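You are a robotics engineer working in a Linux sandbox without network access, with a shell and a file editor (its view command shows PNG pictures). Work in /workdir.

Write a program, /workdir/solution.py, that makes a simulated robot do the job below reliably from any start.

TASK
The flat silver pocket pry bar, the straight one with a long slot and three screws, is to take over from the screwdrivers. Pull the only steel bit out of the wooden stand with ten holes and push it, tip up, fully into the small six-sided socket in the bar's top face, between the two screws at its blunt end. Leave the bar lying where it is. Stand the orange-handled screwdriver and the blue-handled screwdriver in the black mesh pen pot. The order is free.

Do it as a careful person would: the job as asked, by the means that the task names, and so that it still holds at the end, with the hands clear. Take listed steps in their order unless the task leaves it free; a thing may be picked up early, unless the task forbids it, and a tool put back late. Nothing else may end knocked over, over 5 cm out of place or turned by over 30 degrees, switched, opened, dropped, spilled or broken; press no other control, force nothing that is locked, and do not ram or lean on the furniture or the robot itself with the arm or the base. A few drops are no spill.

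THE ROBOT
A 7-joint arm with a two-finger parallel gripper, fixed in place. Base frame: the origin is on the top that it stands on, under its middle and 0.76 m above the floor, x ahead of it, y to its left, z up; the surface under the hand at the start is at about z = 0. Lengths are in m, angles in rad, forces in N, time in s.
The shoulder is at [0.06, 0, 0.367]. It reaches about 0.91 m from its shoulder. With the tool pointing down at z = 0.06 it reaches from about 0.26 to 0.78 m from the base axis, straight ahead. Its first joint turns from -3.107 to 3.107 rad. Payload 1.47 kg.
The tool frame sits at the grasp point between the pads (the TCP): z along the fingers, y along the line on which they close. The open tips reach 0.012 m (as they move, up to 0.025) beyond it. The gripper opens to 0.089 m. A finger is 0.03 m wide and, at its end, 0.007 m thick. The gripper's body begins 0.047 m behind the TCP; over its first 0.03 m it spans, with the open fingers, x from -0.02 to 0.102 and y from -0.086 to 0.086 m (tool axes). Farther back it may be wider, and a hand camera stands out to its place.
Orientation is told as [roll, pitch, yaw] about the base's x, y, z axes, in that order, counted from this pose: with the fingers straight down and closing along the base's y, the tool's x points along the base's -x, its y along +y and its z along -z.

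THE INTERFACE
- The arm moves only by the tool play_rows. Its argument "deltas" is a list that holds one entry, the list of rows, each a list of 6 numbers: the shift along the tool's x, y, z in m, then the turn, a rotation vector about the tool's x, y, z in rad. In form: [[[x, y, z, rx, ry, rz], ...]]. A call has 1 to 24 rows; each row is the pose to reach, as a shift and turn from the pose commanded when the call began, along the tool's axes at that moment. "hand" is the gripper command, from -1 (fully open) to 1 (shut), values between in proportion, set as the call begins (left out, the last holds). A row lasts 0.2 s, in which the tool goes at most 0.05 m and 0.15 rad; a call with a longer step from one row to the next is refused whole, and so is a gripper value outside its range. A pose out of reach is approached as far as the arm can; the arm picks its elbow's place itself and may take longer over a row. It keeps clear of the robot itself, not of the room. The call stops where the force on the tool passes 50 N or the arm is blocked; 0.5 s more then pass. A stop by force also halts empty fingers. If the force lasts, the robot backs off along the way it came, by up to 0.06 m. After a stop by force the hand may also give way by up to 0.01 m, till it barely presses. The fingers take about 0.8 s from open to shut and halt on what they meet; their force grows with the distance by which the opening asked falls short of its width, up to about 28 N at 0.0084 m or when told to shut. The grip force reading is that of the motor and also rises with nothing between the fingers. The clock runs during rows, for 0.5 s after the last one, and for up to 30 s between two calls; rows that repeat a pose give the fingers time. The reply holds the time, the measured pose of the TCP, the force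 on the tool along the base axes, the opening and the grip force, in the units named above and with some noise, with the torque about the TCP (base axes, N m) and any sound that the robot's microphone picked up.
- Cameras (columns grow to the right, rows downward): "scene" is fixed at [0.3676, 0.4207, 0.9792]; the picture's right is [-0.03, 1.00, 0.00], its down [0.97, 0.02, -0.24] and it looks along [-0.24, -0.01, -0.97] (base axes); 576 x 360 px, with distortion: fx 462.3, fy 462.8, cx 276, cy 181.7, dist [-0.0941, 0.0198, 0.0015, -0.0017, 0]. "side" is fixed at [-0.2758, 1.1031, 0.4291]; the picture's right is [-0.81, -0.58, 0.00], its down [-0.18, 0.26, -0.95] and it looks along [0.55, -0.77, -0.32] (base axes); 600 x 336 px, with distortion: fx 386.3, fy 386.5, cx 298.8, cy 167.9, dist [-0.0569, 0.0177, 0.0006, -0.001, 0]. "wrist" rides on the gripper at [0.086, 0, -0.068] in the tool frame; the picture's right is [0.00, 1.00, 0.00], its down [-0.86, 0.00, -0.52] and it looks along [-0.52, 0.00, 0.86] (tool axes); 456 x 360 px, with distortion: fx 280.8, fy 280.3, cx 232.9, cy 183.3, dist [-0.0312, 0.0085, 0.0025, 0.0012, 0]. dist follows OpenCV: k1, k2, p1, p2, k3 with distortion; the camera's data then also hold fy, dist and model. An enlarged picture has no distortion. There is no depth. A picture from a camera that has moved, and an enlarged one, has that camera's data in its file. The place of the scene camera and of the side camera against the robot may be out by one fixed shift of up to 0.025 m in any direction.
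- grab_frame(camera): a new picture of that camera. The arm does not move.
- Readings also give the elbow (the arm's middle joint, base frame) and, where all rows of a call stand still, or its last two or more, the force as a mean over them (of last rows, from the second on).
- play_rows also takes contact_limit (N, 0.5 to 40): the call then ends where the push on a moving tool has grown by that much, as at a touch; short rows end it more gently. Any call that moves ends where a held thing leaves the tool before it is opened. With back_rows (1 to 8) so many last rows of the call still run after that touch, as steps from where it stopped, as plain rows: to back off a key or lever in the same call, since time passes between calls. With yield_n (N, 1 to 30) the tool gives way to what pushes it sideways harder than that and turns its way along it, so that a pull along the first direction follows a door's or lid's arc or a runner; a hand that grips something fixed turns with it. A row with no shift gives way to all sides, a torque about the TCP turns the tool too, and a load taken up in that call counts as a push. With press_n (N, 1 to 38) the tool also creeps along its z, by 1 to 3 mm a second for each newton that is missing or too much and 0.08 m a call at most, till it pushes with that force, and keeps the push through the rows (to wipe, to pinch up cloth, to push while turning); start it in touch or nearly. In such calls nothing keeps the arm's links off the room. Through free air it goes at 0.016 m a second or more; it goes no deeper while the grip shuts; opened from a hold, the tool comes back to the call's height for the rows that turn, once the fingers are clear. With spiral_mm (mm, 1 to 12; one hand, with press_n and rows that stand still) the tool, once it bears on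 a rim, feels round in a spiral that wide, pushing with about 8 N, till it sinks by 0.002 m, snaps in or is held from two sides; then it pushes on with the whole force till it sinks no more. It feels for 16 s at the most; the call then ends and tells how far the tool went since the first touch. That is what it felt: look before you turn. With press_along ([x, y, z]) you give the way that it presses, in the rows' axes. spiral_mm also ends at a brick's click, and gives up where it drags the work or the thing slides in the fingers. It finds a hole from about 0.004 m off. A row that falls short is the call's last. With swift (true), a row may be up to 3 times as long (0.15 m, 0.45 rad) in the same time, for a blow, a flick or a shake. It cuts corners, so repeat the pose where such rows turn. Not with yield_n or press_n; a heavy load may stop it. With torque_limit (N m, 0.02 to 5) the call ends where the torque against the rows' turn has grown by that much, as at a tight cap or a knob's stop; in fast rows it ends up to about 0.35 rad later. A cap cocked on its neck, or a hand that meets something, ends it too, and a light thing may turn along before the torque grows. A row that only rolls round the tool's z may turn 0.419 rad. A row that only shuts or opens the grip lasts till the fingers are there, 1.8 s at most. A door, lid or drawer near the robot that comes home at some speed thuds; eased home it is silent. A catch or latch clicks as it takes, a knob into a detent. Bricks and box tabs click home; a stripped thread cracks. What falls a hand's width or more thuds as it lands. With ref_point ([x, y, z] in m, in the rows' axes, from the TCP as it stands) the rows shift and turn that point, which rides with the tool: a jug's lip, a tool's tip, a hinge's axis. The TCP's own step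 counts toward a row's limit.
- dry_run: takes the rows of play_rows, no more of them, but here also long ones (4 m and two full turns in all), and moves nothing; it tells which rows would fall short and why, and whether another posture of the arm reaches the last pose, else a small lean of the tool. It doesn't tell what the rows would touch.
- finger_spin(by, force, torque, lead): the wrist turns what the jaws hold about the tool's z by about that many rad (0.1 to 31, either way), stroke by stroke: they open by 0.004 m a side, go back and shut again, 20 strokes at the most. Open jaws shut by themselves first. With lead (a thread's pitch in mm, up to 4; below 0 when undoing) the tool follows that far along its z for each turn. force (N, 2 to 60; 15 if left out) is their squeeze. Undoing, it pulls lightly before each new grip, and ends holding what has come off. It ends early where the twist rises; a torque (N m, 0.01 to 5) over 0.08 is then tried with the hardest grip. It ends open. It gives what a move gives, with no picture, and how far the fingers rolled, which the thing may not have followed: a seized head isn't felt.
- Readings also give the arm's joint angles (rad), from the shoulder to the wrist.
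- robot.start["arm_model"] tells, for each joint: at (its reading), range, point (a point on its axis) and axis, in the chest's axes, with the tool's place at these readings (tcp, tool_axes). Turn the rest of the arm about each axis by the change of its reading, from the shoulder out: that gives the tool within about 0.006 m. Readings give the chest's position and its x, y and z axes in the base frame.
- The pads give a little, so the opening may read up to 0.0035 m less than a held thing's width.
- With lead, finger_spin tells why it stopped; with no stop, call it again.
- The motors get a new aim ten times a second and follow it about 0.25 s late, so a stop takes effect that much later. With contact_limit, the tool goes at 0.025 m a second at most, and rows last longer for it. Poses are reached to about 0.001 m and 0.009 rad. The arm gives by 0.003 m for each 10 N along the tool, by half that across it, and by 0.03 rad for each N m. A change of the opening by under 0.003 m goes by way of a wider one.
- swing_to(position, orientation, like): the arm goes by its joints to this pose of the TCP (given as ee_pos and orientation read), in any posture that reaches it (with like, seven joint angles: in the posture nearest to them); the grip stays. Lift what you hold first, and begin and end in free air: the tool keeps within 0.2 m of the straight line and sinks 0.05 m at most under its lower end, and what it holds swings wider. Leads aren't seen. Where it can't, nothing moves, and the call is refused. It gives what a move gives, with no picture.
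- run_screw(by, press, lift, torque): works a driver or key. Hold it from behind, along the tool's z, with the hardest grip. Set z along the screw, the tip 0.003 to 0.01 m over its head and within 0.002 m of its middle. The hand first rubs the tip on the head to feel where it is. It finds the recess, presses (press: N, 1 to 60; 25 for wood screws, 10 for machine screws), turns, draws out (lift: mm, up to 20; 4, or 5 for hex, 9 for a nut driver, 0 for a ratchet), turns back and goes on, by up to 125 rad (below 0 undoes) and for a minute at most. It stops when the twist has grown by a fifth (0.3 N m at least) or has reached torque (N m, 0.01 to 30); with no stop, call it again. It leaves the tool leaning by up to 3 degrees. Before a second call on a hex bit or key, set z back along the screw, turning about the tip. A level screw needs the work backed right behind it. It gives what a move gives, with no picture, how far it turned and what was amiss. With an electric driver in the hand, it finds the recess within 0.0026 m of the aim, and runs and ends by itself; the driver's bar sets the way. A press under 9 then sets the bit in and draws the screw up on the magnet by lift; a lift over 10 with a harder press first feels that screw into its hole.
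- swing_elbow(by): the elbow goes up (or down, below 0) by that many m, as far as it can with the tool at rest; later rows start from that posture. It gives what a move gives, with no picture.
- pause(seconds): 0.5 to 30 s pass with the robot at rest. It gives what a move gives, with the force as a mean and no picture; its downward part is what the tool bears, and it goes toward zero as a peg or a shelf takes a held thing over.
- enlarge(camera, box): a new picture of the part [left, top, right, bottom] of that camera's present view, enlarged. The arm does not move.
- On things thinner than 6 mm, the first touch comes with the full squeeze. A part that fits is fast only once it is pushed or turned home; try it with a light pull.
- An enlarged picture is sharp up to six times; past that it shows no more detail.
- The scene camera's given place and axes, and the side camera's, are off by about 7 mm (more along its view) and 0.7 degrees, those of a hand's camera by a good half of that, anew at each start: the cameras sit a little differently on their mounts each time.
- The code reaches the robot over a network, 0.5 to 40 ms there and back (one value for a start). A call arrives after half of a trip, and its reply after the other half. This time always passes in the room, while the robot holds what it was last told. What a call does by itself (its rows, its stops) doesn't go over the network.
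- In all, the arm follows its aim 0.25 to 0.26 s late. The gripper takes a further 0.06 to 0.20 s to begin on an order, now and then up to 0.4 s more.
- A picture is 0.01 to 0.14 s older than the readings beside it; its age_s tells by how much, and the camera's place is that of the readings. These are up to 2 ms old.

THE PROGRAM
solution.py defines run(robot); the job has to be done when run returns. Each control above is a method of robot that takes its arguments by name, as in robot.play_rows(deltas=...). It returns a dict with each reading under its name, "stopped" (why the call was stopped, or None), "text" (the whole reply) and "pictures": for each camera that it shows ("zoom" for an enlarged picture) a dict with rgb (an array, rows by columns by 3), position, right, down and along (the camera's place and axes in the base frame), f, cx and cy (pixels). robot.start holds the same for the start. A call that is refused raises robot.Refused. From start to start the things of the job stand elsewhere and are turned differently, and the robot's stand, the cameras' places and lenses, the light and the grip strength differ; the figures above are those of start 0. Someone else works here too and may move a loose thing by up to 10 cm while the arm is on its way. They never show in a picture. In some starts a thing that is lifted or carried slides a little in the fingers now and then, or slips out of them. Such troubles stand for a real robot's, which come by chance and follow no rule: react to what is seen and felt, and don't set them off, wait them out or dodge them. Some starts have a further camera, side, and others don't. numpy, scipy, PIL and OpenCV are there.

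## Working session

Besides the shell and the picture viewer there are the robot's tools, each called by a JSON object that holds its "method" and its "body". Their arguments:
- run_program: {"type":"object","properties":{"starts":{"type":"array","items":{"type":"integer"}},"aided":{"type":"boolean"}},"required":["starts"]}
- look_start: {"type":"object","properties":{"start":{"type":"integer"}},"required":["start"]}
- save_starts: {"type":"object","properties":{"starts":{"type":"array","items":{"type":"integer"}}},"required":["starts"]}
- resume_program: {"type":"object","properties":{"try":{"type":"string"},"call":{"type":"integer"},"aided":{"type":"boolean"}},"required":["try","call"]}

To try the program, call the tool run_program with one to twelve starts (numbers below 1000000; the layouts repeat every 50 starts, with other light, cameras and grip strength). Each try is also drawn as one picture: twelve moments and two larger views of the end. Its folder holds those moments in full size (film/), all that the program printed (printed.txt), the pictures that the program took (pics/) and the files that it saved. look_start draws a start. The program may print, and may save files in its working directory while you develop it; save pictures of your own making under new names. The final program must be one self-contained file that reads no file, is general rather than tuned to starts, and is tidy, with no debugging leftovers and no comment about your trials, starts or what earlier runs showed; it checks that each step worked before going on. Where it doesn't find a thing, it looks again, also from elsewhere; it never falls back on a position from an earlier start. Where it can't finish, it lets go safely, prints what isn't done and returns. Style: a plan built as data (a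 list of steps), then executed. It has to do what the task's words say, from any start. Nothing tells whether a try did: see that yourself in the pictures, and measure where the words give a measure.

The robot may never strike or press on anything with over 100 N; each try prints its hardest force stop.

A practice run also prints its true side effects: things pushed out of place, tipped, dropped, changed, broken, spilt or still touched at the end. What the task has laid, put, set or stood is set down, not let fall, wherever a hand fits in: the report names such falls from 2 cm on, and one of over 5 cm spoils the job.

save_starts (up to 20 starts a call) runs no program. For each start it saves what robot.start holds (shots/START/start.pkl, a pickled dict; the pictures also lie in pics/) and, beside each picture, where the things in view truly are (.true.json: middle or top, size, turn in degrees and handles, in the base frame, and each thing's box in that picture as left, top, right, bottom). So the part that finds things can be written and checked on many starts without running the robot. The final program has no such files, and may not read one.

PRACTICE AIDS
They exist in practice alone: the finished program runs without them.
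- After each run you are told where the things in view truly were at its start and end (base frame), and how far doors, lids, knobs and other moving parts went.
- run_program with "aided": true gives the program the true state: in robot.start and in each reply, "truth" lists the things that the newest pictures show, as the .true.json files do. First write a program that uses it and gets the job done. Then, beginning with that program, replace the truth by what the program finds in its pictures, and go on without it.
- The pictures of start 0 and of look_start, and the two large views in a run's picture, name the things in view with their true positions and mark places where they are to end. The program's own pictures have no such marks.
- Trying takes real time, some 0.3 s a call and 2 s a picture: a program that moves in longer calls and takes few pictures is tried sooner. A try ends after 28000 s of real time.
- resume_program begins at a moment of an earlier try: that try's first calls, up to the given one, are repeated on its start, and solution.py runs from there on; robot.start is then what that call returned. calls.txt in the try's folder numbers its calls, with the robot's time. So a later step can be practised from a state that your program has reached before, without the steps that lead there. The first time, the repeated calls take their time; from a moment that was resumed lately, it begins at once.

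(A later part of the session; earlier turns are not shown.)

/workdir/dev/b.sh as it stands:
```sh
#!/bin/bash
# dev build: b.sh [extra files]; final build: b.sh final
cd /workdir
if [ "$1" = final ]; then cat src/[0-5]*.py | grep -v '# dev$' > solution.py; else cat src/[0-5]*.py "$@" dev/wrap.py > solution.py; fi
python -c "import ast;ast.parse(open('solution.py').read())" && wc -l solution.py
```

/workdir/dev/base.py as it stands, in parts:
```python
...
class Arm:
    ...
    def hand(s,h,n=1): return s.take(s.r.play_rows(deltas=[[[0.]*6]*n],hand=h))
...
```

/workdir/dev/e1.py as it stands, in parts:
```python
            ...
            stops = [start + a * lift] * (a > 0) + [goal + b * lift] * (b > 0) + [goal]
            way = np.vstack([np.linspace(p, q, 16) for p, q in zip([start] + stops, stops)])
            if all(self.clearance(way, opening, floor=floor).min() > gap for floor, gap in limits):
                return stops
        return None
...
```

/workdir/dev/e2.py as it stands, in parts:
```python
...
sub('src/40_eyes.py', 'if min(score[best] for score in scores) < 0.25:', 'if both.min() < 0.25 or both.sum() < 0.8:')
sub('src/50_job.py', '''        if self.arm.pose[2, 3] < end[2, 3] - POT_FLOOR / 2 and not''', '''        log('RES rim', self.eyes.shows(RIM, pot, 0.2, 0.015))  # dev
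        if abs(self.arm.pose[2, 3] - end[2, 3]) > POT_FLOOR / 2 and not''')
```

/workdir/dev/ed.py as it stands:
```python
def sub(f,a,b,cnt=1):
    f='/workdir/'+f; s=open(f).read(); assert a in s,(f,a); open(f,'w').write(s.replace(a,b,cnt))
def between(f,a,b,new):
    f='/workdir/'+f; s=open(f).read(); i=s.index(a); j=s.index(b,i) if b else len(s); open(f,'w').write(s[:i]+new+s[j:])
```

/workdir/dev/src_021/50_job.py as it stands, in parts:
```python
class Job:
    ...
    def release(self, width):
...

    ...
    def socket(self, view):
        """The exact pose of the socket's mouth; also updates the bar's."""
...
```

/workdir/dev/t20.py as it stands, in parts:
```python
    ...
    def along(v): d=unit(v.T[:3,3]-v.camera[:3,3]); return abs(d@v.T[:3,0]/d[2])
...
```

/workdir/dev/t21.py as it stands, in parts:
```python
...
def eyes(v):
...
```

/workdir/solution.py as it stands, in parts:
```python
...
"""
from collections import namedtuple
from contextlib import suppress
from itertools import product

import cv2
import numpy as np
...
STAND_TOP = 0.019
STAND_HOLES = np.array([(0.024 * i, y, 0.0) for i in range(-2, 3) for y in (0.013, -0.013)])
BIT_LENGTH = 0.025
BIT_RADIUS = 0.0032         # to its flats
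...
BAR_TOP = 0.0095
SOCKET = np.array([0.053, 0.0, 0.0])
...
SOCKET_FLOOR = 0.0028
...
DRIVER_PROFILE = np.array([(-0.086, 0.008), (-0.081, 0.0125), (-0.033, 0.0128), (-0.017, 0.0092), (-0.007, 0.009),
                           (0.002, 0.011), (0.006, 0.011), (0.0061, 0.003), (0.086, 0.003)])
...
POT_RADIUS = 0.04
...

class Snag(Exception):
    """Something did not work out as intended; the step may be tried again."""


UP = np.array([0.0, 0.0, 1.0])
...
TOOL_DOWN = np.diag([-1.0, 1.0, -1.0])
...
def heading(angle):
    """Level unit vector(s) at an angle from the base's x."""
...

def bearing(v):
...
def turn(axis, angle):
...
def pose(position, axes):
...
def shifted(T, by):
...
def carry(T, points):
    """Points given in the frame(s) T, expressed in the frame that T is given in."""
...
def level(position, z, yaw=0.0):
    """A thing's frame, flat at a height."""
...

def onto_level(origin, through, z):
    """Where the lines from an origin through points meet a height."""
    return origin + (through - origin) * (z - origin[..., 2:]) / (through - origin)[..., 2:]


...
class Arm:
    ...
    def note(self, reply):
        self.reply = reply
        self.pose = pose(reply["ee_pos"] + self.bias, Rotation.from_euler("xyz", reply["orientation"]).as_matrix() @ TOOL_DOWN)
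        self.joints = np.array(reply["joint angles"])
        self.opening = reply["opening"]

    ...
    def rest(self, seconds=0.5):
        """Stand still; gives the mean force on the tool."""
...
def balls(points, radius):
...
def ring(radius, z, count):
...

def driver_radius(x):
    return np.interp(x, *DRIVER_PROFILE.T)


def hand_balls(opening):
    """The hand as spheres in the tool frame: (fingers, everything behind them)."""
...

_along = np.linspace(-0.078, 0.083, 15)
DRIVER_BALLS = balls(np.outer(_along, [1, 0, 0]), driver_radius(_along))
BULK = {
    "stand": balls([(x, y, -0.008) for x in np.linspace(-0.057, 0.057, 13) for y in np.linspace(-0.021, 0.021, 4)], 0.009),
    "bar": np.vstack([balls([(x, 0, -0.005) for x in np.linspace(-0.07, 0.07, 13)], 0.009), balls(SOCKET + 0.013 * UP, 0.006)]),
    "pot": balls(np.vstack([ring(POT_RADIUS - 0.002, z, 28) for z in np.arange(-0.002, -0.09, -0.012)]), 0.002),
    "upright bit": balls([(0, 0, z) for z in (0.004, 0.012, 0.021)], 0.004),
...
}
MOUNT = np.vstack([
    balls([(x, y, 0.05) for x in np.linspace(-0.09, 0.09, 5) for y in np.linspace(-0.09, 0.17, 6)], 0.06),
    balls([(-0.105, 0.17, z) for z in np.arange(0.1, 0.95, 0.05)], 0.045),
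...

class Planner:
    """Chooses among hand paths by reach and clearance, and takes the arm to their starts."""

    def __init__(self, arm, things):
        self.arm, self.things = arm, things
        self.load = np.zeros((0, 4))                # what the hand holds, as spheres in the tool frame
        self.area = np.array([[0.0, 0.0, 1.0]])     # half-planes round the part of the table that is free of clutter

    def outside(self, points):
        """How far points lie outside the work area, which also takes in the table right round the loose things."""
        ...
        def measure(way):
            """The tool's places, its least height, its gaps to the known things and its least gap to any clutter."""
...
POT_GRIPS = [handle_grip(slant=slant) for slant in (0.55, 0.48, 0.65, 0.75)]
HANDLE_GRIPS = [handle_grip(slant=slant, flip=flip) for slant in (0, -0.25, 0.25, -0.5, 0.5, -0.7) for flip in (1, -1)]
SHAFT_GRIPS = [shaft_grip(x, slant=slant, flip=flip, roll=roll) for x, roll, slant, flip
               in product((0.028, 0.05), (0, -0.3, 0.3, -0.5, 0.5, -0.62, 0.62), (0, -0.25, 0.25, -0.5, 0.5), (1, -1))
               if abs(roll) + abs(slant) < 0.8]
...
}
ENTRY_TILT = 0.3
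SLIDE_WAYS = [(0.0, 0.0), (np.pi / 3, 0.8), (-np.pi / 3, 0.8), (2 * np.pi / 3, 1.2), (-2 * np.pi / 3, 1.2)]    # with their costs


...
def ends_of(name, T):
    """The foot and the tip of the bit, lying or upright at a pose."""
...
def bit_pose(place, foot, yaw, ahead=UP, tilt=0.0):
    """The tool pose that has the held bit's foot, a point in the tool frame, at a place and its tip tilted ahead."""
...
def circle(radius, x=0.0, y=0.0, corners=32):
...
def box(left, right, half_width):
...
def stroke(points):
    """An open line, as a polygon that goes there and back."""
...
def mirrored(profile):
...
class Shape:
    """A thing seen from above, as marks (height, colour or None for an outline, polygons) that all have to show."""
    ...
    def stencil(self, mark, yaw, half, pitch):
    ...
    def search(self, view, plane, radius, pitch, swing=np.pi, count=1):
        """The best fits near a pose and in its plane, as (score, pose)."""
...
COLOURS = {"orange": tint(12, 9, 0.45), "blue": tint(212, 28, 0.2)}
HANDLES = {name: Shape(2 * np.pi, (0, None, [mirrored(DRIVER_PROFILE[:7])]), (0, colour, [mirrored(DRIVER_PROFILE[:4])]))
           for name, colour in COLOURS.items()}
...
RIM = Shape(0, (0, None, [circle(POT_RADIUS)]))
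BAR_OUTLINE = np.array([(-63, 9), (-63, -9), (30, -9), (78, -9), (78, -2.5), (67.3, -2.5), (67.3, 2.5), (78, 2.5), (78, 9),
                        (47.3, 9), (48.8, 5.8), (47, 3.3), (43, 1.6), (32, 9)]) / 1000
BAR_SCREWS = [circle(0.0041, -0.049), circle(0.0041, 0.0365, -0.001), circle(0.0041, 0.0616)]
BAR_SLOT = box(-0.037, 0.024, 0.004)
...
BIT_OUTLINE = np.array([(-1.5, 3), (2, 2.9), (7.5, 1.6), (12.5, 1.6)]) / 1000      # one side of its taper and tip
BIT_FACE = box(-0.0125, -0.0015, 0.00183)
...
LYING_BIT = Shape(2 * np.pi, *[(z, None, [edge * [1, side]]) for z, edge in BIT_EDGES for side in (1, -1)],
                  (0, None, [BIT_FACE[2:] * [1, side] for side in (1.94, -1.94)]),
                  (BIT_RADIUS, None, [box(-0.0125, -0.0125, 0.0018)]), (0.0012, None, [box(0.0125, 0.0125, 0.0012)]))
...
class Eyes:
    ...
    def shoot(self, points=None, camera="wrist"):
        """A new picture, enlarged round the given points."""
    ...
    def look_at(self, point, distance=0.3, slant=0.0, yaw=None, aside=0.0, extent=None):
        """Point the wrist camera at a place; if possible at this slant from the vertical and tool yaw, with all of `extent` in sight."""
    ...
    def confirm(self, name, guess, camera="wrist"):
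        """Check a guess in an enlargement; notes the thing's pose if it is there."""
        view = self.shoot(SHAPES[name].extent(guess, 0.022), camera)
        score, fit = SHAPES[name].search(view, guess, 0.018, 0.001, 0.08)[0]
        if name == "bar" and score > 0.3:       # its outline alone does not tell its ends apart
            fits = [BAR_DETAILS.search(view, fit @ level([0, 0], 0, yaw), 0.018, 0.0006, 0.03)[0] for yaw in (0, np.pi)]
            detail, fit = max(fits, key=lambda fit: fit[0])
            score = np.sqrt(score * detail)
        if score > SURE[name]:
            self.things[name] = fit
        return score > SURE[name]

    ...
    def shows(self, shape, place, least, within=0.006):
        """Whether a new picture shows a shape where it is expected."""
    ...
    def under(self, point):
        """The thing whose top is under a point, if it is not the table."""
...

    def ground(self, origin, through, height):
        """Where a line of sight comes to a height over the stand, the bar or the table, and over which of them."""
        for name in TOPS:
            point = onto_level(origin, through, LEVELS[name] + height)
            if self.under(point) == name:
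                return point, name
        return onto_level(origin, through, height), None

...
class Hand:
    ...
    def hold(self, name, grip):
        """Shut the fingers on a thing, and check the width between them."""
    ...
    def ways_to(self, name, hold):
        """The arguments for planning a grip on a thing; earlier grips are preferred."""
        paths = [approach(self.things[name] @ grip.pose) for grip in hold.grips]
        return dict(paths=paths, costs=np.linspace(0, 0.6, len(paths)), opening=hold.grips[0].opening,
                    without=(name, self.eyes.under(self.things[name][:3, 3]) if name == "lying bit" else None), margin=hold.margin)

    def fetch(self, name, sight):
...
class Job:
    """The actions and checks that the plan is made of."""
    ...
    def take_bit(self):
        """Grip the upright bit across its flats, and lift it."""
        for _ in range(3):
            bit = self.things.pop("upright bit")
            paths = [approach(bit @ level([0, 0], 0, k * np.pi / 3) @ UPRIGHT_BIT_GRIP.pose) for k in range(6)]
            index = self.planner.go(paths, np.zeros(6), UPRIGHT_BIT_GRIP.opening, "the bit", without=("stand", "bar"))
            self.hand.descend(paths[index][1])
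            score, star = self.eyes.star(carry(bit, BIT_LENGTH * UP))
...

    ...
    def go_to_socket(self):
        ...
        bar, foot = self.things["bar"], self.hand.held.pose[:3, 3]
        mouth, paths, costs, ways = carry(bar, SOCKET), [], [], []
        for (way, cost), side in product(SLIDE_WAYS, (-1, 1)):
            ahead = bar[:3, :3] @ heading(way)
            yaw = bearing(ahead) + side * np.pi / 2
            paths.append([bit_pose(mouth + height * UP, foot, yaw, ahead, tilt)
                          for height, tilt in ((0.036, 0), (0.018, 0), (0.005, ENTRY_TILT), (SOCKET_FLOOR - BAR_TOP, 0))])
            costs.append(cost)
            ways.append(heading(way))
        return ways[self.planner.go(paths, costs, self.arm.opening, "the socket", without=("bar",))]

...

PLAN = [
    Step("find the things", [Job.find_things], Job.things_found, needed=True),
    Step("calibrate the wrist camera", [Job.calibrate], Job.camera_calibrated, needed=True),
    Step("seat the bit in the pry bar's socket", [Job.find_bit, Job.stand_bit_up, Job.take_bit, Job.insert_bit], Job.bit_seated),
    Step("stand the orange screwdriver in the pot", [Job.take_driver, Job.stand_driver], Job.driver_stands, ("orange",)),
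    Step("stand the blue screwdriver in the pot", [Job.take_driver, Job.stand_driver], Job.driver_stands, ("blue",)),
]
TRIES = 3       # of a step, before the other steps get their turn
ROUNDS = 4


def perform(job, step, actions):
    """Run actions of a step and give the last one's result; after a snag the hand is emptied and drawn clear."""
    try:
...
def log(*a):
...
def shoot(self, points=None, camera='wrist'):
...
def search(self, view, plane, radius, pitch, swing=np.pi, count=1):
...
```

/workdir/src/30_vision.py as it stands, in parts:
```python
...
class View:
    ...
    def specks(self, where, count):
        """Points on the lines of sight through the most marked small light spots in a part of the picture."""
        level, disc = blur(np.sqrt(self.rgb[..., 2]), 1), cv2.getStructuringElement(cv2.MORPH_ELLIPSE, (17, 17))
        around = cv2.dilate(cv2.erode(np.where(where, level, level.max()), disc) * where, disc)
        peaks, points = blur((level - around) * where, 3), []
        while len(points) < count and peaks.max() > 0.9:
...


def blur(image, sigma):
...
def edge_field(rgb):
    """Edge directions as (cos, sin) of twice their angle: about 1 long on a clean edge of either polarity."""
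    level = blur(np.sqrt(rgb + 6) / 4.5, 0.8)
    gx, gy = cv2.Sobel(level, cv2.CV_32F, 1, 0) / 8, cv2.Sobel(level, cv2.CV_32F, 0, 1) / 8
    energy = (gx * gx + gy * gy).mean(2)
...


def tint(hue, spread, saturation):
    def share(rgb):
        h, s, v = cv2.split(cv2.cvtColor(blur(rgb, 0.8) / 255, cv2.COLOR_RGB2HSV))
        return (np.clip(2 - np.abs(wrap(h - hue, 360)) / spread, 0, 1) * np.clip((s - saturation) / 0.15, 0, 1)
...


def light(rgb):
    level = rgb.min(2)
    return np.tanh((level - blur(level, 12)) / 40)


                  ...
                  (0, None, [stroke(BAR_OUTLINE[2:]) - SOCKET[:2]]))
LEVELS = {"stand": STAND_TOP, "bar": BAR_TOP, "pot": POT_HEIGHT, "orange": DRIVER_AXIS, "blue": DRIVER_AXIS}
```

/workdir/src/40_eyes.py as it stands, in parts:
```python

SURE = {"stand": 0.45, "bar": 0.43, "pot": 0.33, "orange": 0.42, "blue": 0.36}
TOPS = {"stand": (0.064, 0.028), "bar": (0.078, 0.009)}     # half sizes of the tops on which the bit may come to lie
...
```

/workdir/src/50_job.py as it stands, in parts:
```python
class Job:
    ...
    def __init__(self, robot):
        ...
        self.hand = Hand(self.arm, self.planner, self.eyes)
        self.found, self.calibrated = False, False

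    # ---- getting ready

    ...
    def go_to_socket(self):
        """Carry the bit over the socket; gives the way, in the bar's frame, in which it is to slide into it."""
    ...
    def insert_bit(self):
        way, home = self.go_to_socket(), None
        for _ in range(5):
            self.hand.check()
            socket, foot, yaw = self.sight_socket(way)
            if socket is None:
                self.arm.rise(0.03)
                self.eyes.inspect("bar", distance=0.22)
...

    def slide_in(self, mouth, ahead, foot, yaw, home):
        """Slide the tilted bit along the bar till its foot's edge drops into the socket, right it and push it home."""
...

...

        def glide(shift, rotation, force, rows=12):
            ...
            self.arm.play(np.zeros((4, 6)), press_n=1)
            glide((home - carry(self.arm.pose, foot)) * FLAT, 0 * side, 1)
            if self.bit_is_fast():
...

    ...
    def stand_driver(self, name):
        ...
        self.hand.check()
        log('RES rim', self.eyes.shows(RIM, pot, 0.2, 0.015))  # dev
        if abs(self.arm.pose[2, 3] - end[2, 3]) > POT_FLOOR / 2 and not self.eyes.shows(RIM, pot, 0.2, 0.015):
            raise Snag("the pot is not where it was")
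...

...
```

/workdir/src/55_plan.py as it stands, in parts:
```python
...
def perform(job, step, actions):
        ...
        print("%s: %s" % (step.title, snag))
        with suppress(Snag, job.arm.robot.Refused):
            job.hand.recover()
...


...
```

```bash
cd /workdir; cat > dev/e3.py <<'EOF'
import sys; sys.path.insert(0,'dev')
from ed import *
sub('src/50_job.py', '''        self.found, self.calibrated = False, False
''','''        self.found, self.calibrated = False, False
        self.home = None        # where the socket was before the bit dragged the bar
''')
sub('src/50_job.py', '''        way, home = self.go_to_socket(), None
        for _ in range(5):''','''        way = self.go_to_socket()
        for _ in range(5):''')
sub('src/50_job.py', '''                way, home = self.go_to_socket(), None
                continue
            home = socket[:3, 3] if home is None else home
            if self.slide_in(socket[:3, 3], socket[:3, :3] @ way, foot, yaw, home):
                return self.hand.release("bar", level(home, BAR_TOP, bearing(socket[:3, 0])) @ pose(-SOCKET, np.eye(3)))
''','''                way = self.go_to_socket()
                continue
            if self.home is None or np.linalg.norm(socket[:3, 3] - self.home) > 0.03:
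                self.home = socket[:3, 3]
            if self.slide_in(socket[:3, 3], socket[:3, :3] @ way, foot, yaw):
                return self.hand.release("bar", shifted(self.things["bar"], self.home - socket[:3, 3]))
''')
sub('src/50_job.py','def slide_in(self, mouth, ahead, foot, yaw, home):','def slide_in(self, mouth, ahead, foot, yaw):')
sub('src/50_job.py','glide((home - carry','glide((self.home - carry')
sub('src/50_job.py','''        log('RES rim', self.eyes.shows(RIM, pot, 0.2, 0.015))  # dev
''','')
EOF
python dev/e3.py; dev/b.sh final; awk 'length>120 {print FILENAME": "FNR": "length": "$0}' solution.py | cut -c1-200; awk 'length>120' solution.py | wc -l
```

```text
1499 solution.py
solution.py: 48: 123: Grip = namedtuple("Grip", "pose opening widths")    # the tool in the thing's frame, the opening before and its range after
solution.py: 49: 130: Hold = namedtuple("Hold", "grips margin part", defaults=[None])     # alike grips, their least gap to other things, what they take
solution.py: 51: 121: Step = namedtuple("Step", "title actions check subject needed", defaults=[(), False])     # needed: by the steps after it
solution.py: 184: 127:         self.pose = pose(reply["ee_pos"] + self.bias, Rotation.from_euler("xyz", reply["orientation"]).as_matrix() @ TOOL_DOWN)
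solution.py: 216: 127:         """Bring a point that rides with the tool over a goal; the joints move in small steps, so this may take a few tries."""
solution.py: 275: 129:     links = [(0, s * out, z, r) for s in (-1, 1) for out, z, r in ((y + 0.014, -0.028, 0.016), (0.7 * y + 0.038, -0.055, 0.019))]
solution.py: 279: 133:     wrist = [(0, 0, -0.175, 0.042), (0, 0, -0.215, 0.042), (0, 0, -0.26, 0.045), (0.092, 0, -0.081, 0.023), (0.06, 0, -0.108, 0.014)]
solution.py: 286: 123:     "stand": balls([(x, y, -0.008) for x in np.linspace(-0.057, 0.057, 13) for y in np.linspace(-0.021, 0.021, 4)], 0.009),
solution.py: 287: 128:     "bar": np.vstack([balls([(x, 0, -0.005) for x in np.linspace(-0.07, 0.07, 13)], 0.009), balls(SOCKET + 0.013 * UP, 0.006)]),
solution.py: 354: 121:             awkward = (np.maximum(0.8 - q[:, 3], 0) + np.maximum(q[:, 3] - 2.7, 0) + np.maximum(np.abs(q[:, 6]) - 2.7, 0)
solution.py: 379: 124:             places, height, gaps, room = measure(np.vstack([np.linspace(p, q, 16) for p, q in zip([start] + stops, stops)]))
solution.py: 438: 129: SLIDE_WAYS = [(0.0, 0.0), (np.pi / 3, 0.8), (-np.pi / 3, 0.8), (2 * np.pi / 3, 1.2), (-2 * np.pi / 3, 1.2)]    # with their costs
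solution.py: 460: 124:     The hand is then nearly level. The bit leans away from it, to keep the hand off the table, by less than would topple it.
solution.py: 463: 137:     spots = carry(stand, [(x, y, 0) for x in (-0.036, -0.012, 0.012, 0.036) for y in (-0.02, 0, 0.02)] + [(-0.057, 0, 0), (0.057, 0, 0)])
solution.py: 484: 123:     return np.vstack([drivers[off_centre < POT_RADIUS], drivers[off_centre < POT_RADIUS - 0.01] @ level([0, 0], 0, np.pi)])
solution.py: 499: 124:         paths.append([shifted(end, a * rise + b * back) for a, b in ((1, 1), (1.5, 1), (1.5, 0), (1, 0), (0.5, 0), (0, 0))])
solution.py: 631: 124:         points = starts[side] + sides[side] * ((np.arange(len(side)) - np.searchsorted(side, side) + 0.5) / counts)[:, None]
solution.py: 640: 121:         """The fit at each yaw and each cell within `span` cells of the plane's origin; a cell is `pool` pitches wide."""
solution.py: 648: 129:                 total[i] *= np.maximum(cv2.matchTemplate(layer, self.stencil(mark, yaw, half, pitch * pool), cv2.TM_CCORR), 0.02)
solution.py: 664: 122:             guess = pose([(column - span) * cell, (row - span) * cell, 0], turn(UP, yaws[total[:, row, column].argmax()]))
solution.py: 682: 121: HANDLES = {name: Shape(2 * np.pi, (0, None, [mirrored(DRIVER_PROFILE[:7])]), (0, colour, [mirrored(DRIVER_PROFILE[:4])]))
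solution.py: 686: 123: BAR_OUTLINE = np.array([(-63, 9), (-63, -9), (30, -9), (78, -9), (78, -2.5), (67.3, -2.5), (67.3, 2.5), (78, 2.5), (78, 9),
solution.py: 692: 128:     "stand": Shape(np.pi, (0, None, [box(-0.064, 0.064, 0.028)]), (0, None, [circle(0.0041, x, y) for x, y, _ in STAND_HOLES])),
solution.py: 706: 122: BIT_ON_WOOD = Shape(2 * np.pi, *LYING_BIT.marks, (BIT_RADIUS, steel, [BIT_FACE]), (0.001, steel, [mirrored(BIT_OUTLINE)]),
solution.py: 708: 124: UPRIGHT_BIT = Shape(0, *[(z, None, [circle(radius)]) for z, radius in ((0, 0.0034), (0.011, 0.0034), (BIT_LENGTH, 0.0016))])
solution.py: 709: 145: BAR_DETAILS = Shape(2 * np.pi, *[(0, None, [polygon]) for polygon in [*BAR_SCREWS, BAR_SLOT, stroke(BAR_OUTLINE[3:9]), stroke(BAR_OUTLINE[9:])]])
solution.py: 755: 137:         """Point the wrist camera at a place; if possible at this slant from the vertical and tool yaw, with all of `extent` in sight."""
solution.py: 845: 125:         """Split the camera's offsets from the tool's readings into a part that turns with the hand and one that does not."""
solution.py: 874: 128:         for side, distance, aside in ((-1, 0.22, -0.35), (0, 0.165, 0.0), (1, 0.22, 0.35), (0.5, 0.22, 0.0), (-0.5, 0.22, 0.0)):
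solution.py: 892: 136:             return np.r_[(places - mean)[clear[..., 0], :2].ravel() / 0.00015, (x - start) / [0.004, 0.004, 0.004, 0.007, 0.007, 0.007]]
solution.py: 954: 124:         """What is most like the bit in an enlargement round a place: its score, whether it lies or stands, and its pose."""
solution.py: 960: 146:             in_slot = np.all(np.abs(carry(np.linalg.inv(self.things["bar"]), rough[:3, 3])[:2] - BAR_SLOT.mean(0)) < np.ptp(BAR_SLOT, axis=0) / 2)
solution.py: 961: 123:             if self.under(rough[:3, 3]) == support and not in_slot and not finds:       # the slot holds the bar's own bits
solution.py: 962: 136:                 finds = [(*shape.search(view, rough @ level([0, 0], 0, yaw), 0.003, pitch, 0.08)[0], "lying bit") for yaw in (0, np.pi)]
solution.py: 996: 124:         """Search the table and the tops of the stand and the bar for the loose bit, nearer places first; notes its pose."""
solution.py: 1004: 123:                 self.look_at(centre, 0.2 if places else 0.25, 0.2, bearing(-self.arm.pose[:3, 0]) + (2.5 if i == 1 else 0))
solution.py: 1013: 122:     **{name: [Hold(POT_GRIPS, 0.003, handle), Hold(HANDLE_GRIPS, 0.003), Hold(SHAFT_GRIPS, 0.003), Hold(SHAFT_GRIPS, 0.0)]
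solution.py: 1071: 131:                     without=(name, self.eyes.under(self.things[name][:3, 3]) if name == "lying bit" else None), margin=hold.margin)
solution.py: 1104: 134:         spots = np.array([level(xy, height, yaw) for xy in grid[self.planner.outside(grid) < 0] for yaw in np.arange(12) * np.pi / 6])
solution.py: 1115: 122:         paths = [[shifted(T @ np.linalg.inv(self.held.pose), height * UP) for height in (0.045, 0.02, 0)] for T in places]
solution.py: 1213: 131:             self.hand.release("upright bit", level(ends_of("lying bit", stance)[0], STAND_TOP, bearing(stance[:3, 1]) + np.pi / 2))
solution.py: 1276: 122:                           for height, tilt in ((0.036, 0), (0.018, 0), (0.005, ENTRY_TILT), (SOCKET_FLOOR - BAR_TOP, 0))])
solution.py: 1282: 132:         """Hold the bit just over the socket and look at both; gives the socket's pose, the bit's foot and the tool's yaw for it."""
solution.py: 1289: 141:         view = self.eyes.shoot(np.vstack([carry(bar, SOCKET + ring(0.02, 0, 8)), carry(self.arm.pose @ inside, ring(0.005, BIT_LENGTH, 4))]))
solution.py: 1459: 129:     Step("seat the bit in the pry bar's socket", [Job.find_bit, Job.stand_bit_up, Job.take_bit, Job.insert_bit], Job.bit_seated),
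solution.py: 1460: 121:     Step("stand the orange screwdriver in the pot", [Job.take_driver, Job.stand_driver], Job.driver_stands, ("orange",)),
46
```

```bash
cd /workdir; cp -r src dev/src_038; cat > dev/e4.py <<'EOF'
import sys; sys.path.insert(0,'dev')
from ed import *
H,G,A,P,V,E,D,J,L=['src/%s.py'%n for n in '00_head 10_geometry 20_arm 25_grips 30_vision 40_eyes 45_hand 50_job 55_plan'.split()]
s=open(H).read(); i=s.index('Grip = namedtuple'); k=s.index('class Snag')
s=s[:i]+'''
class Grip(NamedTuple):
    """A way to take a thing."""
    pose: np.ndarray        # the tool in the thing's frame
    opening: float          # before the fingers shut
    widths: tuple           # the range of the opening once they have the thing


class Hold(NamedTuple):
    """Grips of one kind."""
    grips: list
    margin: float           # their least gap to other things
    part: object = None     # the shape that has to show before the hand goes down


class Held(NamedTuple):
    """What is in the hand."""
    name: str
    pose: np.ndarray        # in the tool frame
    grip: Grip


class Step(NamedTuple):
    """A part of the job: the actions that do it and the check that it is done."""
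    title: str
    actions: list
    check: object
    subject: tuple = ()     # passed to the actions and the check
    needed: bool = False    # by the steps after it


'''+s[k:]
s=s.replace('from collections import namedtuple\n','').replace('from itertools import product\n','from itertools import product\nfrom typing import NamedTuple\n')
open(H,'w').write(s)
sub(A,'''        self.pose = pose(reply["ee_pos"] + self.bias, Rotation.from_euler("xyz", reply["orientation"]).as_matrix() @ TOOL_DOWN)
''','''        axes = Rotation.from_euler("xyz", reply["orientation"]).as_matrix() @ TOOL_DOWN
        self.pose = pose(reply["ee_pos"] + self.bias, axes)
''')
sub(A,'"""Bring a point that rides with the tool over a goal; the joints move in small steps, so this may take a few tries."""',
      '"""Bring a point that rides with the tool over a goal; as the joints move in steps, it may take a few tries."""')
sub(A,'''    links = [(0, s * out, z, r) for s in (-1, 1) for out, z, r in ((y + 0.014, -0.028, 0.016), (0.7 * y + 0.038, -0.055, 0.019))]
''','''    links = [(0, s * out, z, r) for s in (-1, 1)
             for out, z, r in ((y + 0.014, -0.028, 0.016), (0.7 * y + 0.038, -0.055, 0.019))]
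''')
sub(A,'''    wrist = [(0, 0, -0.175, 0.042), (0, 0, -0.215, 0.042), (0, 0, -0.26, 0.045), (0.092, 0, -0.081, 0.023), (0.06, 0, -0.108, 0.014)]
    return np.array(fingers), np.array(links + palm + wrist)
''','''    wrist = [(0, 0, -0.175, 0.042), (0, 0, -0.215, 0.042), (0, 0, -0.26, 0.045)]
    camera = [(0.092, 0, -0.081, 0.023), (0.06, 0, -0.108, 0.014)]
    return np.array(fingers), np.array(links + palm + wrist + camera)
''')
sub(A,'''def driver_radius(x):
    return np.interp(x, *DRIVER_PROFILE.T)


''','')
sub(A,'''_along = np.linspace(-0.078, 0.083, 15)
DRIVER_BALLS = balls(np.outer(_along, [1, 0, 0]), driver_radius(_along))
BULK = {
    "stand": balls([(x, y, -0.008) for x in np.linspace(-0.057, 0.057, 13) for y in np.linspace(-0.021, 0.021, 4)], 0.009),
    "bar": np.vstack([balls([(x, 0, -0.005) for x in np.linspace(-0.07, 0.07, 13)], 0.009), balls(SOCKET + 0.013 * UP, 0.006)]),
''','''DRIVER_BALLS = np.array([(x, 0, 0, np.interp(x, *DRIVER_PROFILE.T)) for x in np.linspace(-0.078, 0.083, 15)])
BULK = {        # the things as spheres in their own frames
    "stand": balls(list(product(np.linspace(-0.057, 0.057, 13), np.linspace(-0.021, 0.021, 4), [-0.008])), 0.009),
    "bar": np.vstack([balls([(x, 0, -0.005) for x in np.linspace(-0.07, 0.07, 13)], 0.009),
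                      balls(SOCKET + 0.013 * UP, 0.006)]),
''')
sub(A,'MOUNT = np.vstack([\n',"MOUNT = np.vstack([     # the robot's own foot plate, post and first link\n")
sub(A,'''            awkward = (np.maximum(0.8 - q[:, 3], 0) + np.maximum(q[:, 3] - 2.7, 0) + np.maximum(np.abs(q[:, 6]) - 2.7, 0)
                       + np.maximum(np.abs(q[:, 5] - 0.9) - 0.9, 0) + 0.2 * np.abs(q[:, 2]) + 0.1 * np.abs(q[:, 4]))
            strain[alive] = np.maximum(strain[alive], awkward)
''','''            strain[alive] = np.maximum(strain[alive], awkwardness(q))
''')
sub(A,'''class Planner:''','''def awkwardness(q):
    """How far postures come toward the joints' limits and away from a plain, elbow-up stance."""
    beyond = [0.8 - q[:, 3], q[:, 3] - 2.7, np.abs(q[:, 6]) - 2.7, np.abs(q[:, 5] - 0.9) - 0.9]
    return np.maximum(beyond, 0).sum(0) + 0.2 * np.abs(q[:, 2]) + 0.1 * np.abs(q[:, 4])


class Planner:''')
sub(A,'''            places, height, gaps, room = measure(np.vstack([np.linspace(p, q, 16) for p, q in zip([start] + stops, stops)]))
''','''            way = np.vstack([np.linspace(p, q, 16) for p, q in zip([start] + stops, stops)])
            places, height, gaps, room = measure(way)
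''')
sub(P,'''ENTRY_TILT = 0.3
SLIDE_WAYS = [(0.0, 0.0), (np.pi / 3, 0.8), (-np.pi / 3, 0.8), (2 * np.pi / 3, 1.2), (-2 * np.pi / 3, 1.2)]    # with their costs
''','''ENTRY_TILT = 0.3                                            # of the bit, as it slides into the socket
SLIDE_WAYS = {0: 0.0, 1: 0.8, -1: 0.8, 2: 1.2, -2: 1.2}     # in sixths of a turn from the bar's axis, with their costs
''')
sub(J,'''        for (way, cost), side in product(SLIDE_WAYS, (-1, 1)):
            ahead = bar[:3, :3] @ heading(way)
''','''        for (sixths, cost), side in product(SLIDE_WAYS.items(), (-1, 1)):
            way = heading(sixths * np.pi / 3)
            ahead = bar[:3, :3] @ way
''')
sub(J,'ways.append(heading(way))','ways.append(way)')
sub(J,'''            paths.append([bit_pose(mouth + height * UP, foot, yaw, ahead, tilt)
                          for height, tilt in ((0.036, 0), (0.018, 0), (0.005, ENTRY_TILT), (SOCKET_FLOOR - BAR_TOP, 0))])
''','''            paths.append([bit_pose(mouth + height * UP, foot, yaw, ahead, tilt) for height, tilt in stages])
''')
sub(J,'''        mouth, paths, costs, ways = carry(bar, SOCKET), [], [], []
''','''        mouth, paths, costs, ways = carry(bar, SOCKET), [], [], []
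        stages = (0.036, 0), (0.018, 0), (0.005, ENTRY_TILT), (SOCKET_FLOOR - BAR_TOP, 0)
''')
sub(P,'The hand is then nearly level. The bit leans away from it, to keep the hand off the table, by less than would topple it.',
      'The hand is then nearly level. To keep it off the table, the bit leans away from it by less than would topple it.')
sub(P,'''    spots = carry(stand, [(x, y, 0) for x in (-0.036, -0.012, 0.012, 0.036) for y in (-0.02, 0, 0.02)] + [(-0.057, 0, 0), (0.057, 0, 0)])
''','''    between = list(product((-0.036, -0.012, 0.012, 0.036), (-0.02, 0, 0.02), [0]))
    spots = carry(stand, between + [(-0.057, 0, 0), (0.057, 0, 0)])
''')
sub(G,'''def onto_level(''','''def spun(T, angle):
    """A frame turned about its own z."""
    return T @ pose(np.zeros(3), turn(UP, angle))


def onto_level(''')
sub(P,'''    return np.vstack([drivers[off_centre < POT_RADIUS], drivers[off_centre < POT_RADIUS - 0.01] @ level([0, 0], 0, np.pi)])
''','''    return np.vstack([drivers[off_centre < POT_RADIUS], spun(drivers[off_centre < POT_RADIUS - 0.01], np.pi)])
''')
sub(P,'''        paths.append([shifted(end, a * rise + b * back) for a, b in ((1, 1), (1.5, 1), (1.5, 0), (1, 0), (0.5, 0), (0, 0))])
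''','''        offsets = rise + back, 1.5 * rise + back, 1.5 * rise, rise, 0.5 * rise, np.zeros(3)
        paths.append([shifted(end, offset) for offset in offsets])
''')
sub(V,'''        points = starts[side] + sides[side] * ((np.arange(len(side)) - np.searchsorted(side, side) + 0.5) / counts)[:, None]
''','''        along = (np.arange(len(side)) - np.searchsorted(side, side) + 0.5) / counts
        points = starts[side] + sides[side] * along[:, None]
''')
sub(V,'''"""The fit at each yaw and each cell within `span` cells of the plane's origin; a cell is `pool` pitches wide."""''',
      '''"""The fit at each yaw and each cell within `span` cells of the plane's origin; a cell is `pool` pitches."""''')
sub(V,'''                total[i] *= np.maximum(cv2.matchTemplate(layer, self.stencil(mark, yaw, half, pitch * pool), cv2.TM_CCORR), 0.02)
''','''                stencil = self.stencil(mark, yaw, half, pitch * pool)
                total[i] *= np.maximum(cv2.matchTemplate(layer, stencil, cv2.TM_CCORR), 0.02)
''')
sub(V,'''            guess = pose([(column - span) * cell, (row - span) * cell, 0], turn(UP, yaws[total[:, row, column].argmax()]))
''','''            guess = level([(column - span) * cell, (row - span) * cell], 0, yaws[total[:, row, column].argmax()])
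''')
sub(V,'''HANDLES = {name: Shape(2 * np.pi, (0, None, [mirrored(DRIVER_PROFILE[:7])]), (0, colour, [mirrored(DRIVER_PROFILE[:4])]))
           for name, colour in COLOURS.items()}
''','''HANDLES = {name: Shape(2 * np.pi, (0, None, [mirrored(DRIVER_PROFILE[:7])]),
                       (0, colour, [mirrored(DRIVER_PROFILE[:4])])) for name, colour in COLOURS.items()}
''')
sub(V,'''(67.3, 2.5), (78, 2.5), (78, 9),
                        (47.3, 9),''','''(67.3, 2.5), (78, 2.5),
                        (78, 9), (47.3, 9),''')
sub(V,'''    "stand": Shape(np.pi, (0, None, [box(-0.064, 0.064, 0.028)]), (0, None, [circle(0.0041, x, y) for x, y, _ in STAND_HOLES])),
''','''    "stand": Shape(np.pi, (0, None, [box(-0.064, 0.064, 0.028)]),
                   (0, None, [circle(0.0041, x, y) for x, y, _ in STAND_HOLES])),
''')
sub(V,'''BIT_ON_WOOD = Shape(2 * np.pi, *LYING_BIT.marks, (BIT_RADIUS, steel, [BIT_FACE]), (0.001, steel, [mirrored(BIT_OUTLINE)]),
                    (0.0005, steel, [box(0.0055, 0.0125, 0.0016)]))
UPRIGHT_BIT = Shape(0, *[(z, None, [circle(radius)]) for z, radius in ((0, 0.0034), (0.011, 0.0034), (BIT_LENGTH, 0.0016))])
BAR_DETAILS = Shape(2 * np.pi, *[(0, None, [polygon]) for polygon in [*BAR_SCREWS, BAR_SLOT, stroke(BAR_OUTLINE[3:9]), stroke(BAR_OUTLINE[9:])]])
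''','''BIT_ON_WOOD = Shape(2 * np.pi, *LYING_BIT.marks, (BIT_RADIUS, steel, [BIT_FACE]),
                    (0.001, steel, [mirrored(BIT_OUTLINE)]), (0.0005, steel, [box(0.0055, 0.0125, 0.0016)]))
UPRIGHT_BIT = Shape(0, *[(z, None, [circle(r)]) for z, r in ((0, 0.0034), (0.011, 0.0034), (BIT_LENGTH, 0.0016))])
BAR_DETAILS = Shape(2 * np.pi, *[(0, None, [polygon]) for polygon in
                                 [*BAR_SCREWS, BAR_SLOT, stroke(BAR_OUTLINE[3:9]), stroke(BAR_OUTLINE[9:])]])
''')
sub(E,'''"""Point the wrist camera at a place; if possible at this slant from the vertical and tool yaw, with all of `extent` in sight."""''',
      '''"""Point the wrist camera at a place; if possible at this slant and tool yaw, and with `extent` in sight."""''')
sub(E,'''"""Split the camera's offsets from the tool's readings into a part that turns with the hand and one that does not."""''',
      '''"""Split the camera's offsets from the tool's readings into a part that turns with the hand and the rest."""''')
sub(E,'''        for side, distance, aside in ((-1, 0.22, -0.35), (0, 0.165, 0.0), (1, 0.22, 0.35), (0.5, 0.22, 0.0), (-0.5, 0.22, 0.0)):
''','''        viewpoints = (-1, 0.22, -0.35), (0, 0.165, 0.0), (1, 0.22, 0.35), (0.5, 0.22, 0.0), (-0.5, 0.22, 0.0)
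        for side, distance, aside in viewpoints:
''')
sub(E,'''            return np.r_[(places - mean)[clear[..., 0], :2].ravel() / 0.00015, (x - start) / [0.004, 0.004, 0.004, 0.007, 0.007, 0.007]]
''','''            scatter = (places - mean)[clear[..., 0], :2].ravel()
            return np.r_[scatter / 0.00015, (x - start) / np.repeat([0.004, 0.007], 3)]
''')
sub(E,'''"""What is most like the bit in an enlargement round a place: its score, whether it lies or stands, and its pose."""''',
      '''"""What is most like the bit in an enlargement round a place: its score, its pose and how it rests."""''')
sub(E,'''            in_slot = np.all(np.abs(carry(np.linalg.inv(self.things["bar"]), rough[:3, 3])[:2] - BAR_SLOT.mean(0)) < np.ptp(BAR_SLOT, axis=0) / 2)
            if self.under(rough[:3, 3]) == support and not in_slot and not finds:       # the slot holds the bar's own bits
                finds = [(*shape.search(view, rough @ level([0, 0], 0, yaw), 0.003, pitch, 0.08)[0], "lying bit") for yaw in (0, np.pi)]
''','''            if self.under(rough[:3, 3]) == support and not self.in_slot(rough[:3, 3]):
                finds = [(*shape.search(view, spun(rough, yaw), 0.003, pitch, 0.08)[0], "lying bit")
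                         for yaw in (0, np.pi)]
                break
''')
sub(E,'''    def ground(self''','''    def in_slot(self, point):
        """Whether a point is over the bar's slot, which holds the bar's own bits."""
        local = carry(np.linalg.inv(self.things["bar"]), point)[:2]
        return np.all((BAR_SLOT.min(0) < local) & (local < BAR_SLOT.max(0)))

    def ground(self''')
sub(E,'fit @ level([0, 0], 0, yaw)','spun(fit, yaw)')
sub(J,'bit @ level([0, 0], 0, k * np.pi / 3) @','spun(bit, k * np.pi / 3) @')
sub(E,'''"""Search the table and the tops of the stand and the bar for the loose bit, nearer places first; notes its pose."""''',
      '''"""Search the table and the tops of the stand and the bar for the bit, nearer places first; notes its pose."""''')
sub(E,'''                self.look_at(centre, 0.2 if places else 0.25, 0.2, bearing(-self.arm.pose[:3, 0]) + (2.5 if i == 1 else 0))
''','''                self.look_at(centre, 0.2 if places else 0.25, 0.2, self.arm.yaw + (2.5 if i == 1 else 0))
''')
for f in (E,J):
    s=open(f).read().replace('bearing(-self.arm.pose[:3, 0])','self.arm.yaw'); open(f,'w').write(s)
sub(A,'''        self.joints = np.array(reply''','''        self.yaw = bearing(-axes[:, 0])
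        self.joints = np.array(reply''')
sub(D,'''    **{name: [Hold(POT_GRIPS, 0.003, handle), Hold(HANDLE_GRIPS, 0.003), Hold(SHAFT_GRIPS, 0.003), Hold(SHAFT_GRIPS, 0.0)]
       for name, handle in HANDLES.items()},
''','''    **{name: [Hold(POT_GRIPS, 0.003, handle), Hold(HANDLE_GRIPS, 0.003), Hold(SHAFT_GRIPS, 0.003),
              Hold(SHAFT_GRIPS, 0.0)] for name, handle in HANDLES.items()},
''')
sub(D,'''        return dict(paths=paths, costs=np.linspace(0, 0.6, len(paths)), opening=hold.grips[0].opening,
                    without=(name, self.eyes.under(self.things[name][:3, 3]) if name == "lying bit" else None), margin=hold.margin)
''','''        support = self.eyes.under(self.things[name][:3, 3]) if name == "lying bit" else None
        return dict(paths=paths, costs=np.linspace(0, 0.6, len(paths)), opening=hold.grips[0].opening,
                    without=(name, support), margin=hold.margin)
''')
sub(D,'''        spots = np.array([level(xy, height, yaw) for xy in grid[self.planner.outside(grid) < 0] for yaw in np.arange(12) * np.pi / 6])
''','''        grid = grid[self.planner.outside(grid) < 0]
        spots = np.array([level(xy, height, yaw) for xy in grid for yaw in np.arange(12) * np.pi / 6])
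''')
sub(D,'''        paths = [[shifted(T @ np.linalg.inv(self.held.pose), height * UP) for height in (0.045, 0.02, 0)] for T in places]
''','''        paths = [[shifted(T @ np.linalg.inv(self.held.pose), z * UP) for z in (0.045, 0.02, 0)] for T in places]
''')
sub(J,'''            self.hand.release("upright bit", level(ends_of("lying bit", stance)[0], STAND_TOP, bearing(stance[:3, 1]) + np.pi / 2))
''','''            foot = ends_of("lying bit", stance)[0]
            self.hand.release("upright bit", level(foot, STAND_TOP, bearing(stance[:3, 1]) + np.pi / 2))
''')
sub(J,'''"""Hold the bit just over the socket and look at both; gives the socket's pose, the bit's foot and the tool's yaw for it."""''',
      '''"""Look at the bit just over the socket; gives the socket's pose, the bit's foot and the tool's yaw for it."""''')
sub(J,'''        view = self.eyes.shoot(np.vstack([carry(bar, SOCKET + ring(0.02, 0, 8)), carry(self.arm.pose @ inside, ring(0.005, BIT_LENGTH, 4))]))
''','''        view = self.eyes.shoot(np.vstack([carry(bar, SOCKET + ring(0.02, 0, 8)),
                                          carry(self.arm.pose @ inside, ring(0.005, BIT_LENGTH, 4))]))
''')
s=open(L).read(); i=s.index('PLAN = ['); k=s.index('TRIES =')
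s=s[:i]+'''PLAN = [
    Step("find the things",
         actions=[Job.find_things], check=Job.things_found, needed=True),
    Step("calibrate the wrist camera",
         actions=[Job.calibrate], check=Job.camera_calibrated, needed=True),
    Step("seat the bit in the pry bar's socket",
         actions=[Job.find_bit, Job.stand_bit_up, Job.take_bit, Job.insert_bit], check=Job.bit_seated),
    Step("stand the orange screwdriver in the pot",
         actions=[Job.take_driver, Job.stand_driver], check=Job.driver_stands, subject=("orange",)),
    Step("stand the blue screwdriver in the pot",
         actions=[Job.take_driver, Job.stand_driver], check=Job.driver_stands, subject=("blue",)),
]
'''+s[k:]
open(L,'w').write(s)
EOF
python dev/e4.py; dev/b.sh final; awk 'length>120 {print FILENAME": "FNR": "length": "$0}' solution.py | cut -c1-200; grep -n 'level(\[0, 0\]' solution.py; grep -n 'log(\|_T\b\|mm(\|# dev' solution.py; python -c "
exec(open('solution.py').read())
print('ok')"; cat > dev/unused.py <<'EOF'
import ast,re,collections
src=open('solution.py').read(); t=ast.parse(src)
names=[n.name for n in ast.walk(t) if isinstance(n,(ast.FunctionDef,ast.ClassDef))]+[x.id for n in t.body if isinstance(n,ast.Assign) for x in n.targets if isinstance(x,ast.Name)]+[a.asname or a.name for n in t.body if isinstance(n,(ast.Import,ast.ImportFrom)) for a in n.names]
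use=collections.Counter([n.id for n in ast.walk(t) if isinstance(n,ast.Name) and isinstance(n.ctx,ast.Load)]+[n.attr for n in ast.walk(t) if isinstance(n,ast.Attribute) and isinstance(n.ctx,ast.Load)])
print('unused',[n for n in names if not use[n] and n not in('run','__init__')])
print('attrs',{n.attr for n in ast.walk(t) if isinstance(n,ast.Attribute) and isinstance(n.ctx,ast.Store) and not use[n.attr]})
import builtins
G=set(names)|set(dir(builtins))
for f in ast.walk(t):
    if isinstance(f,ast.FunctionDef):
        st={n.id for n in ast.walk(f) if isinstance(n,ast.Name) and isinstance(n.ctx,ast.Store)}|{a.arg for a in ast.walk(f) if isinstance(a,ast.arg)}|{h.name for h in ast.walk(f) if isinstance(h,ast.ExceptHandler)}
        ld={n.id for n in ast.walk(f) if isinstance(n,ast.Name) and isinstance(n.ctx,ast.Load)}
        if st-ld-{'_','self',None}: print(f.name,'never read',st-ld)
        if ld-st-G: print(f.name,'outer/undefined',ld-st-G)
        if st&set(n for n in names if n in [x.name for x in t.body if isinstance(x,ast.FunctionDef)]): print(f.name,'shadows',st&set(x.name for x in t.body if isinstance(x,ast.FunctionDef)))
EOF
python dev/unused.py
```

```text
1558 solution.py
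1312:        expected = tool @ self.hand.held.pose @ level([0, 0], BIT_LENGTH)
ok
unused []
attrs set()
edge_field shadows {'level'}
light shadows {'level'}
specks shadows {'level'}
share outer/undefined {'hue', 'spread', 'saturation'}
measure outer/undefined {'front', 'opening', 'self'}
misfit outer/undefined {'rays', 'clear', 'start', 'given'}
depth outer/undefined {'mouth', 'self', 'foot'}
glide outer/undefined {'self', 'foot'}
```

```bash
cd /workdir; cat > dev/e5.py <<'EOF'
import sys; sys.path.insert(0,'dev')
from ed import *
H,G,A,P,V,E,D,J,L=['src/%s.py'%n for n in '00_head 10_geometry 20_arm 25_grips 30_vision 40_eyes 45_hand 50_job 55_plan'.split()]
sub(V,'''        level, disc = blur(np.sqrt(self.rgb[..., 2]), 1),''','''        shade, disc = blur(np.sqrt(self.rgb[..., 2]), 1),''')
sub(V,'np.where(where, level, level.max())','np.where(where, shade, shade.max())')
sub(V,'blur((level - around)','blur((shade - around)')
sub(V,'''    level = blur(np.sqrt(rgb + 6) / 4.5, 0.8)
    gx, gy = cv2.Sobel(level, cv2.CV_32F, 1, 0) / 8, cv2.Sobel(level, cv2.CV_32F, 0, 1) / 8''','''    shade = blur(np.sqrt(rgb + 6) / 4.5, 0.8)
    gx, gy = cv2.Sobel(shade, cv2.CV_32F, 1, 0) / 8, cv2.Sobel(shade, cv2.CV_32F, 0, 1) / 8''')
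sub(V,'''    level = rgb.min(2)
    return np.tanh((level - blur(level, 12)) / 40)''','''    """How much lighter the picture is than its surroundings."""
    shade = rgb.min(2)
    return np.tanh((shade - blur(shade, 12)) / 40)''')
sub(V,'''def tint(hue, spread, saturation):
''','''def tint(hue, spread, saturation):
    """A measure, from 0 to 1, of how far a picture has a colour."""
''')
sub(J,'expected = tool @ self.hand.held.pose @ level([0, 0], BIT_LENGTH)','expected = tool @ self.hand.held.pose @ pose(BIT_LENGTH * UP, np.eye(3))')
sub(E,'''SURE = {"stand": 0.45, "bar": 0.43, "pot": 0.33, "orange": 0.42, "blue": 0.36}''','''SURE = {"stand": 0.45, "bar": 0.43, "pot": 0.33, "orange": 0.42, "blue": 0.36}      # scores that count as found''')
sub(V,'''LEVELS = {"stand"''','''# The heights at which the things' outlines lie.
LEVELS = {"stand"''')
sub(L,'with suppress(Snag, job.arm.robot.Refused):','with suppress(Exception):')
EOF
python dev/e5.py; dev/b.sh
```

```text
1630 solution.py
```

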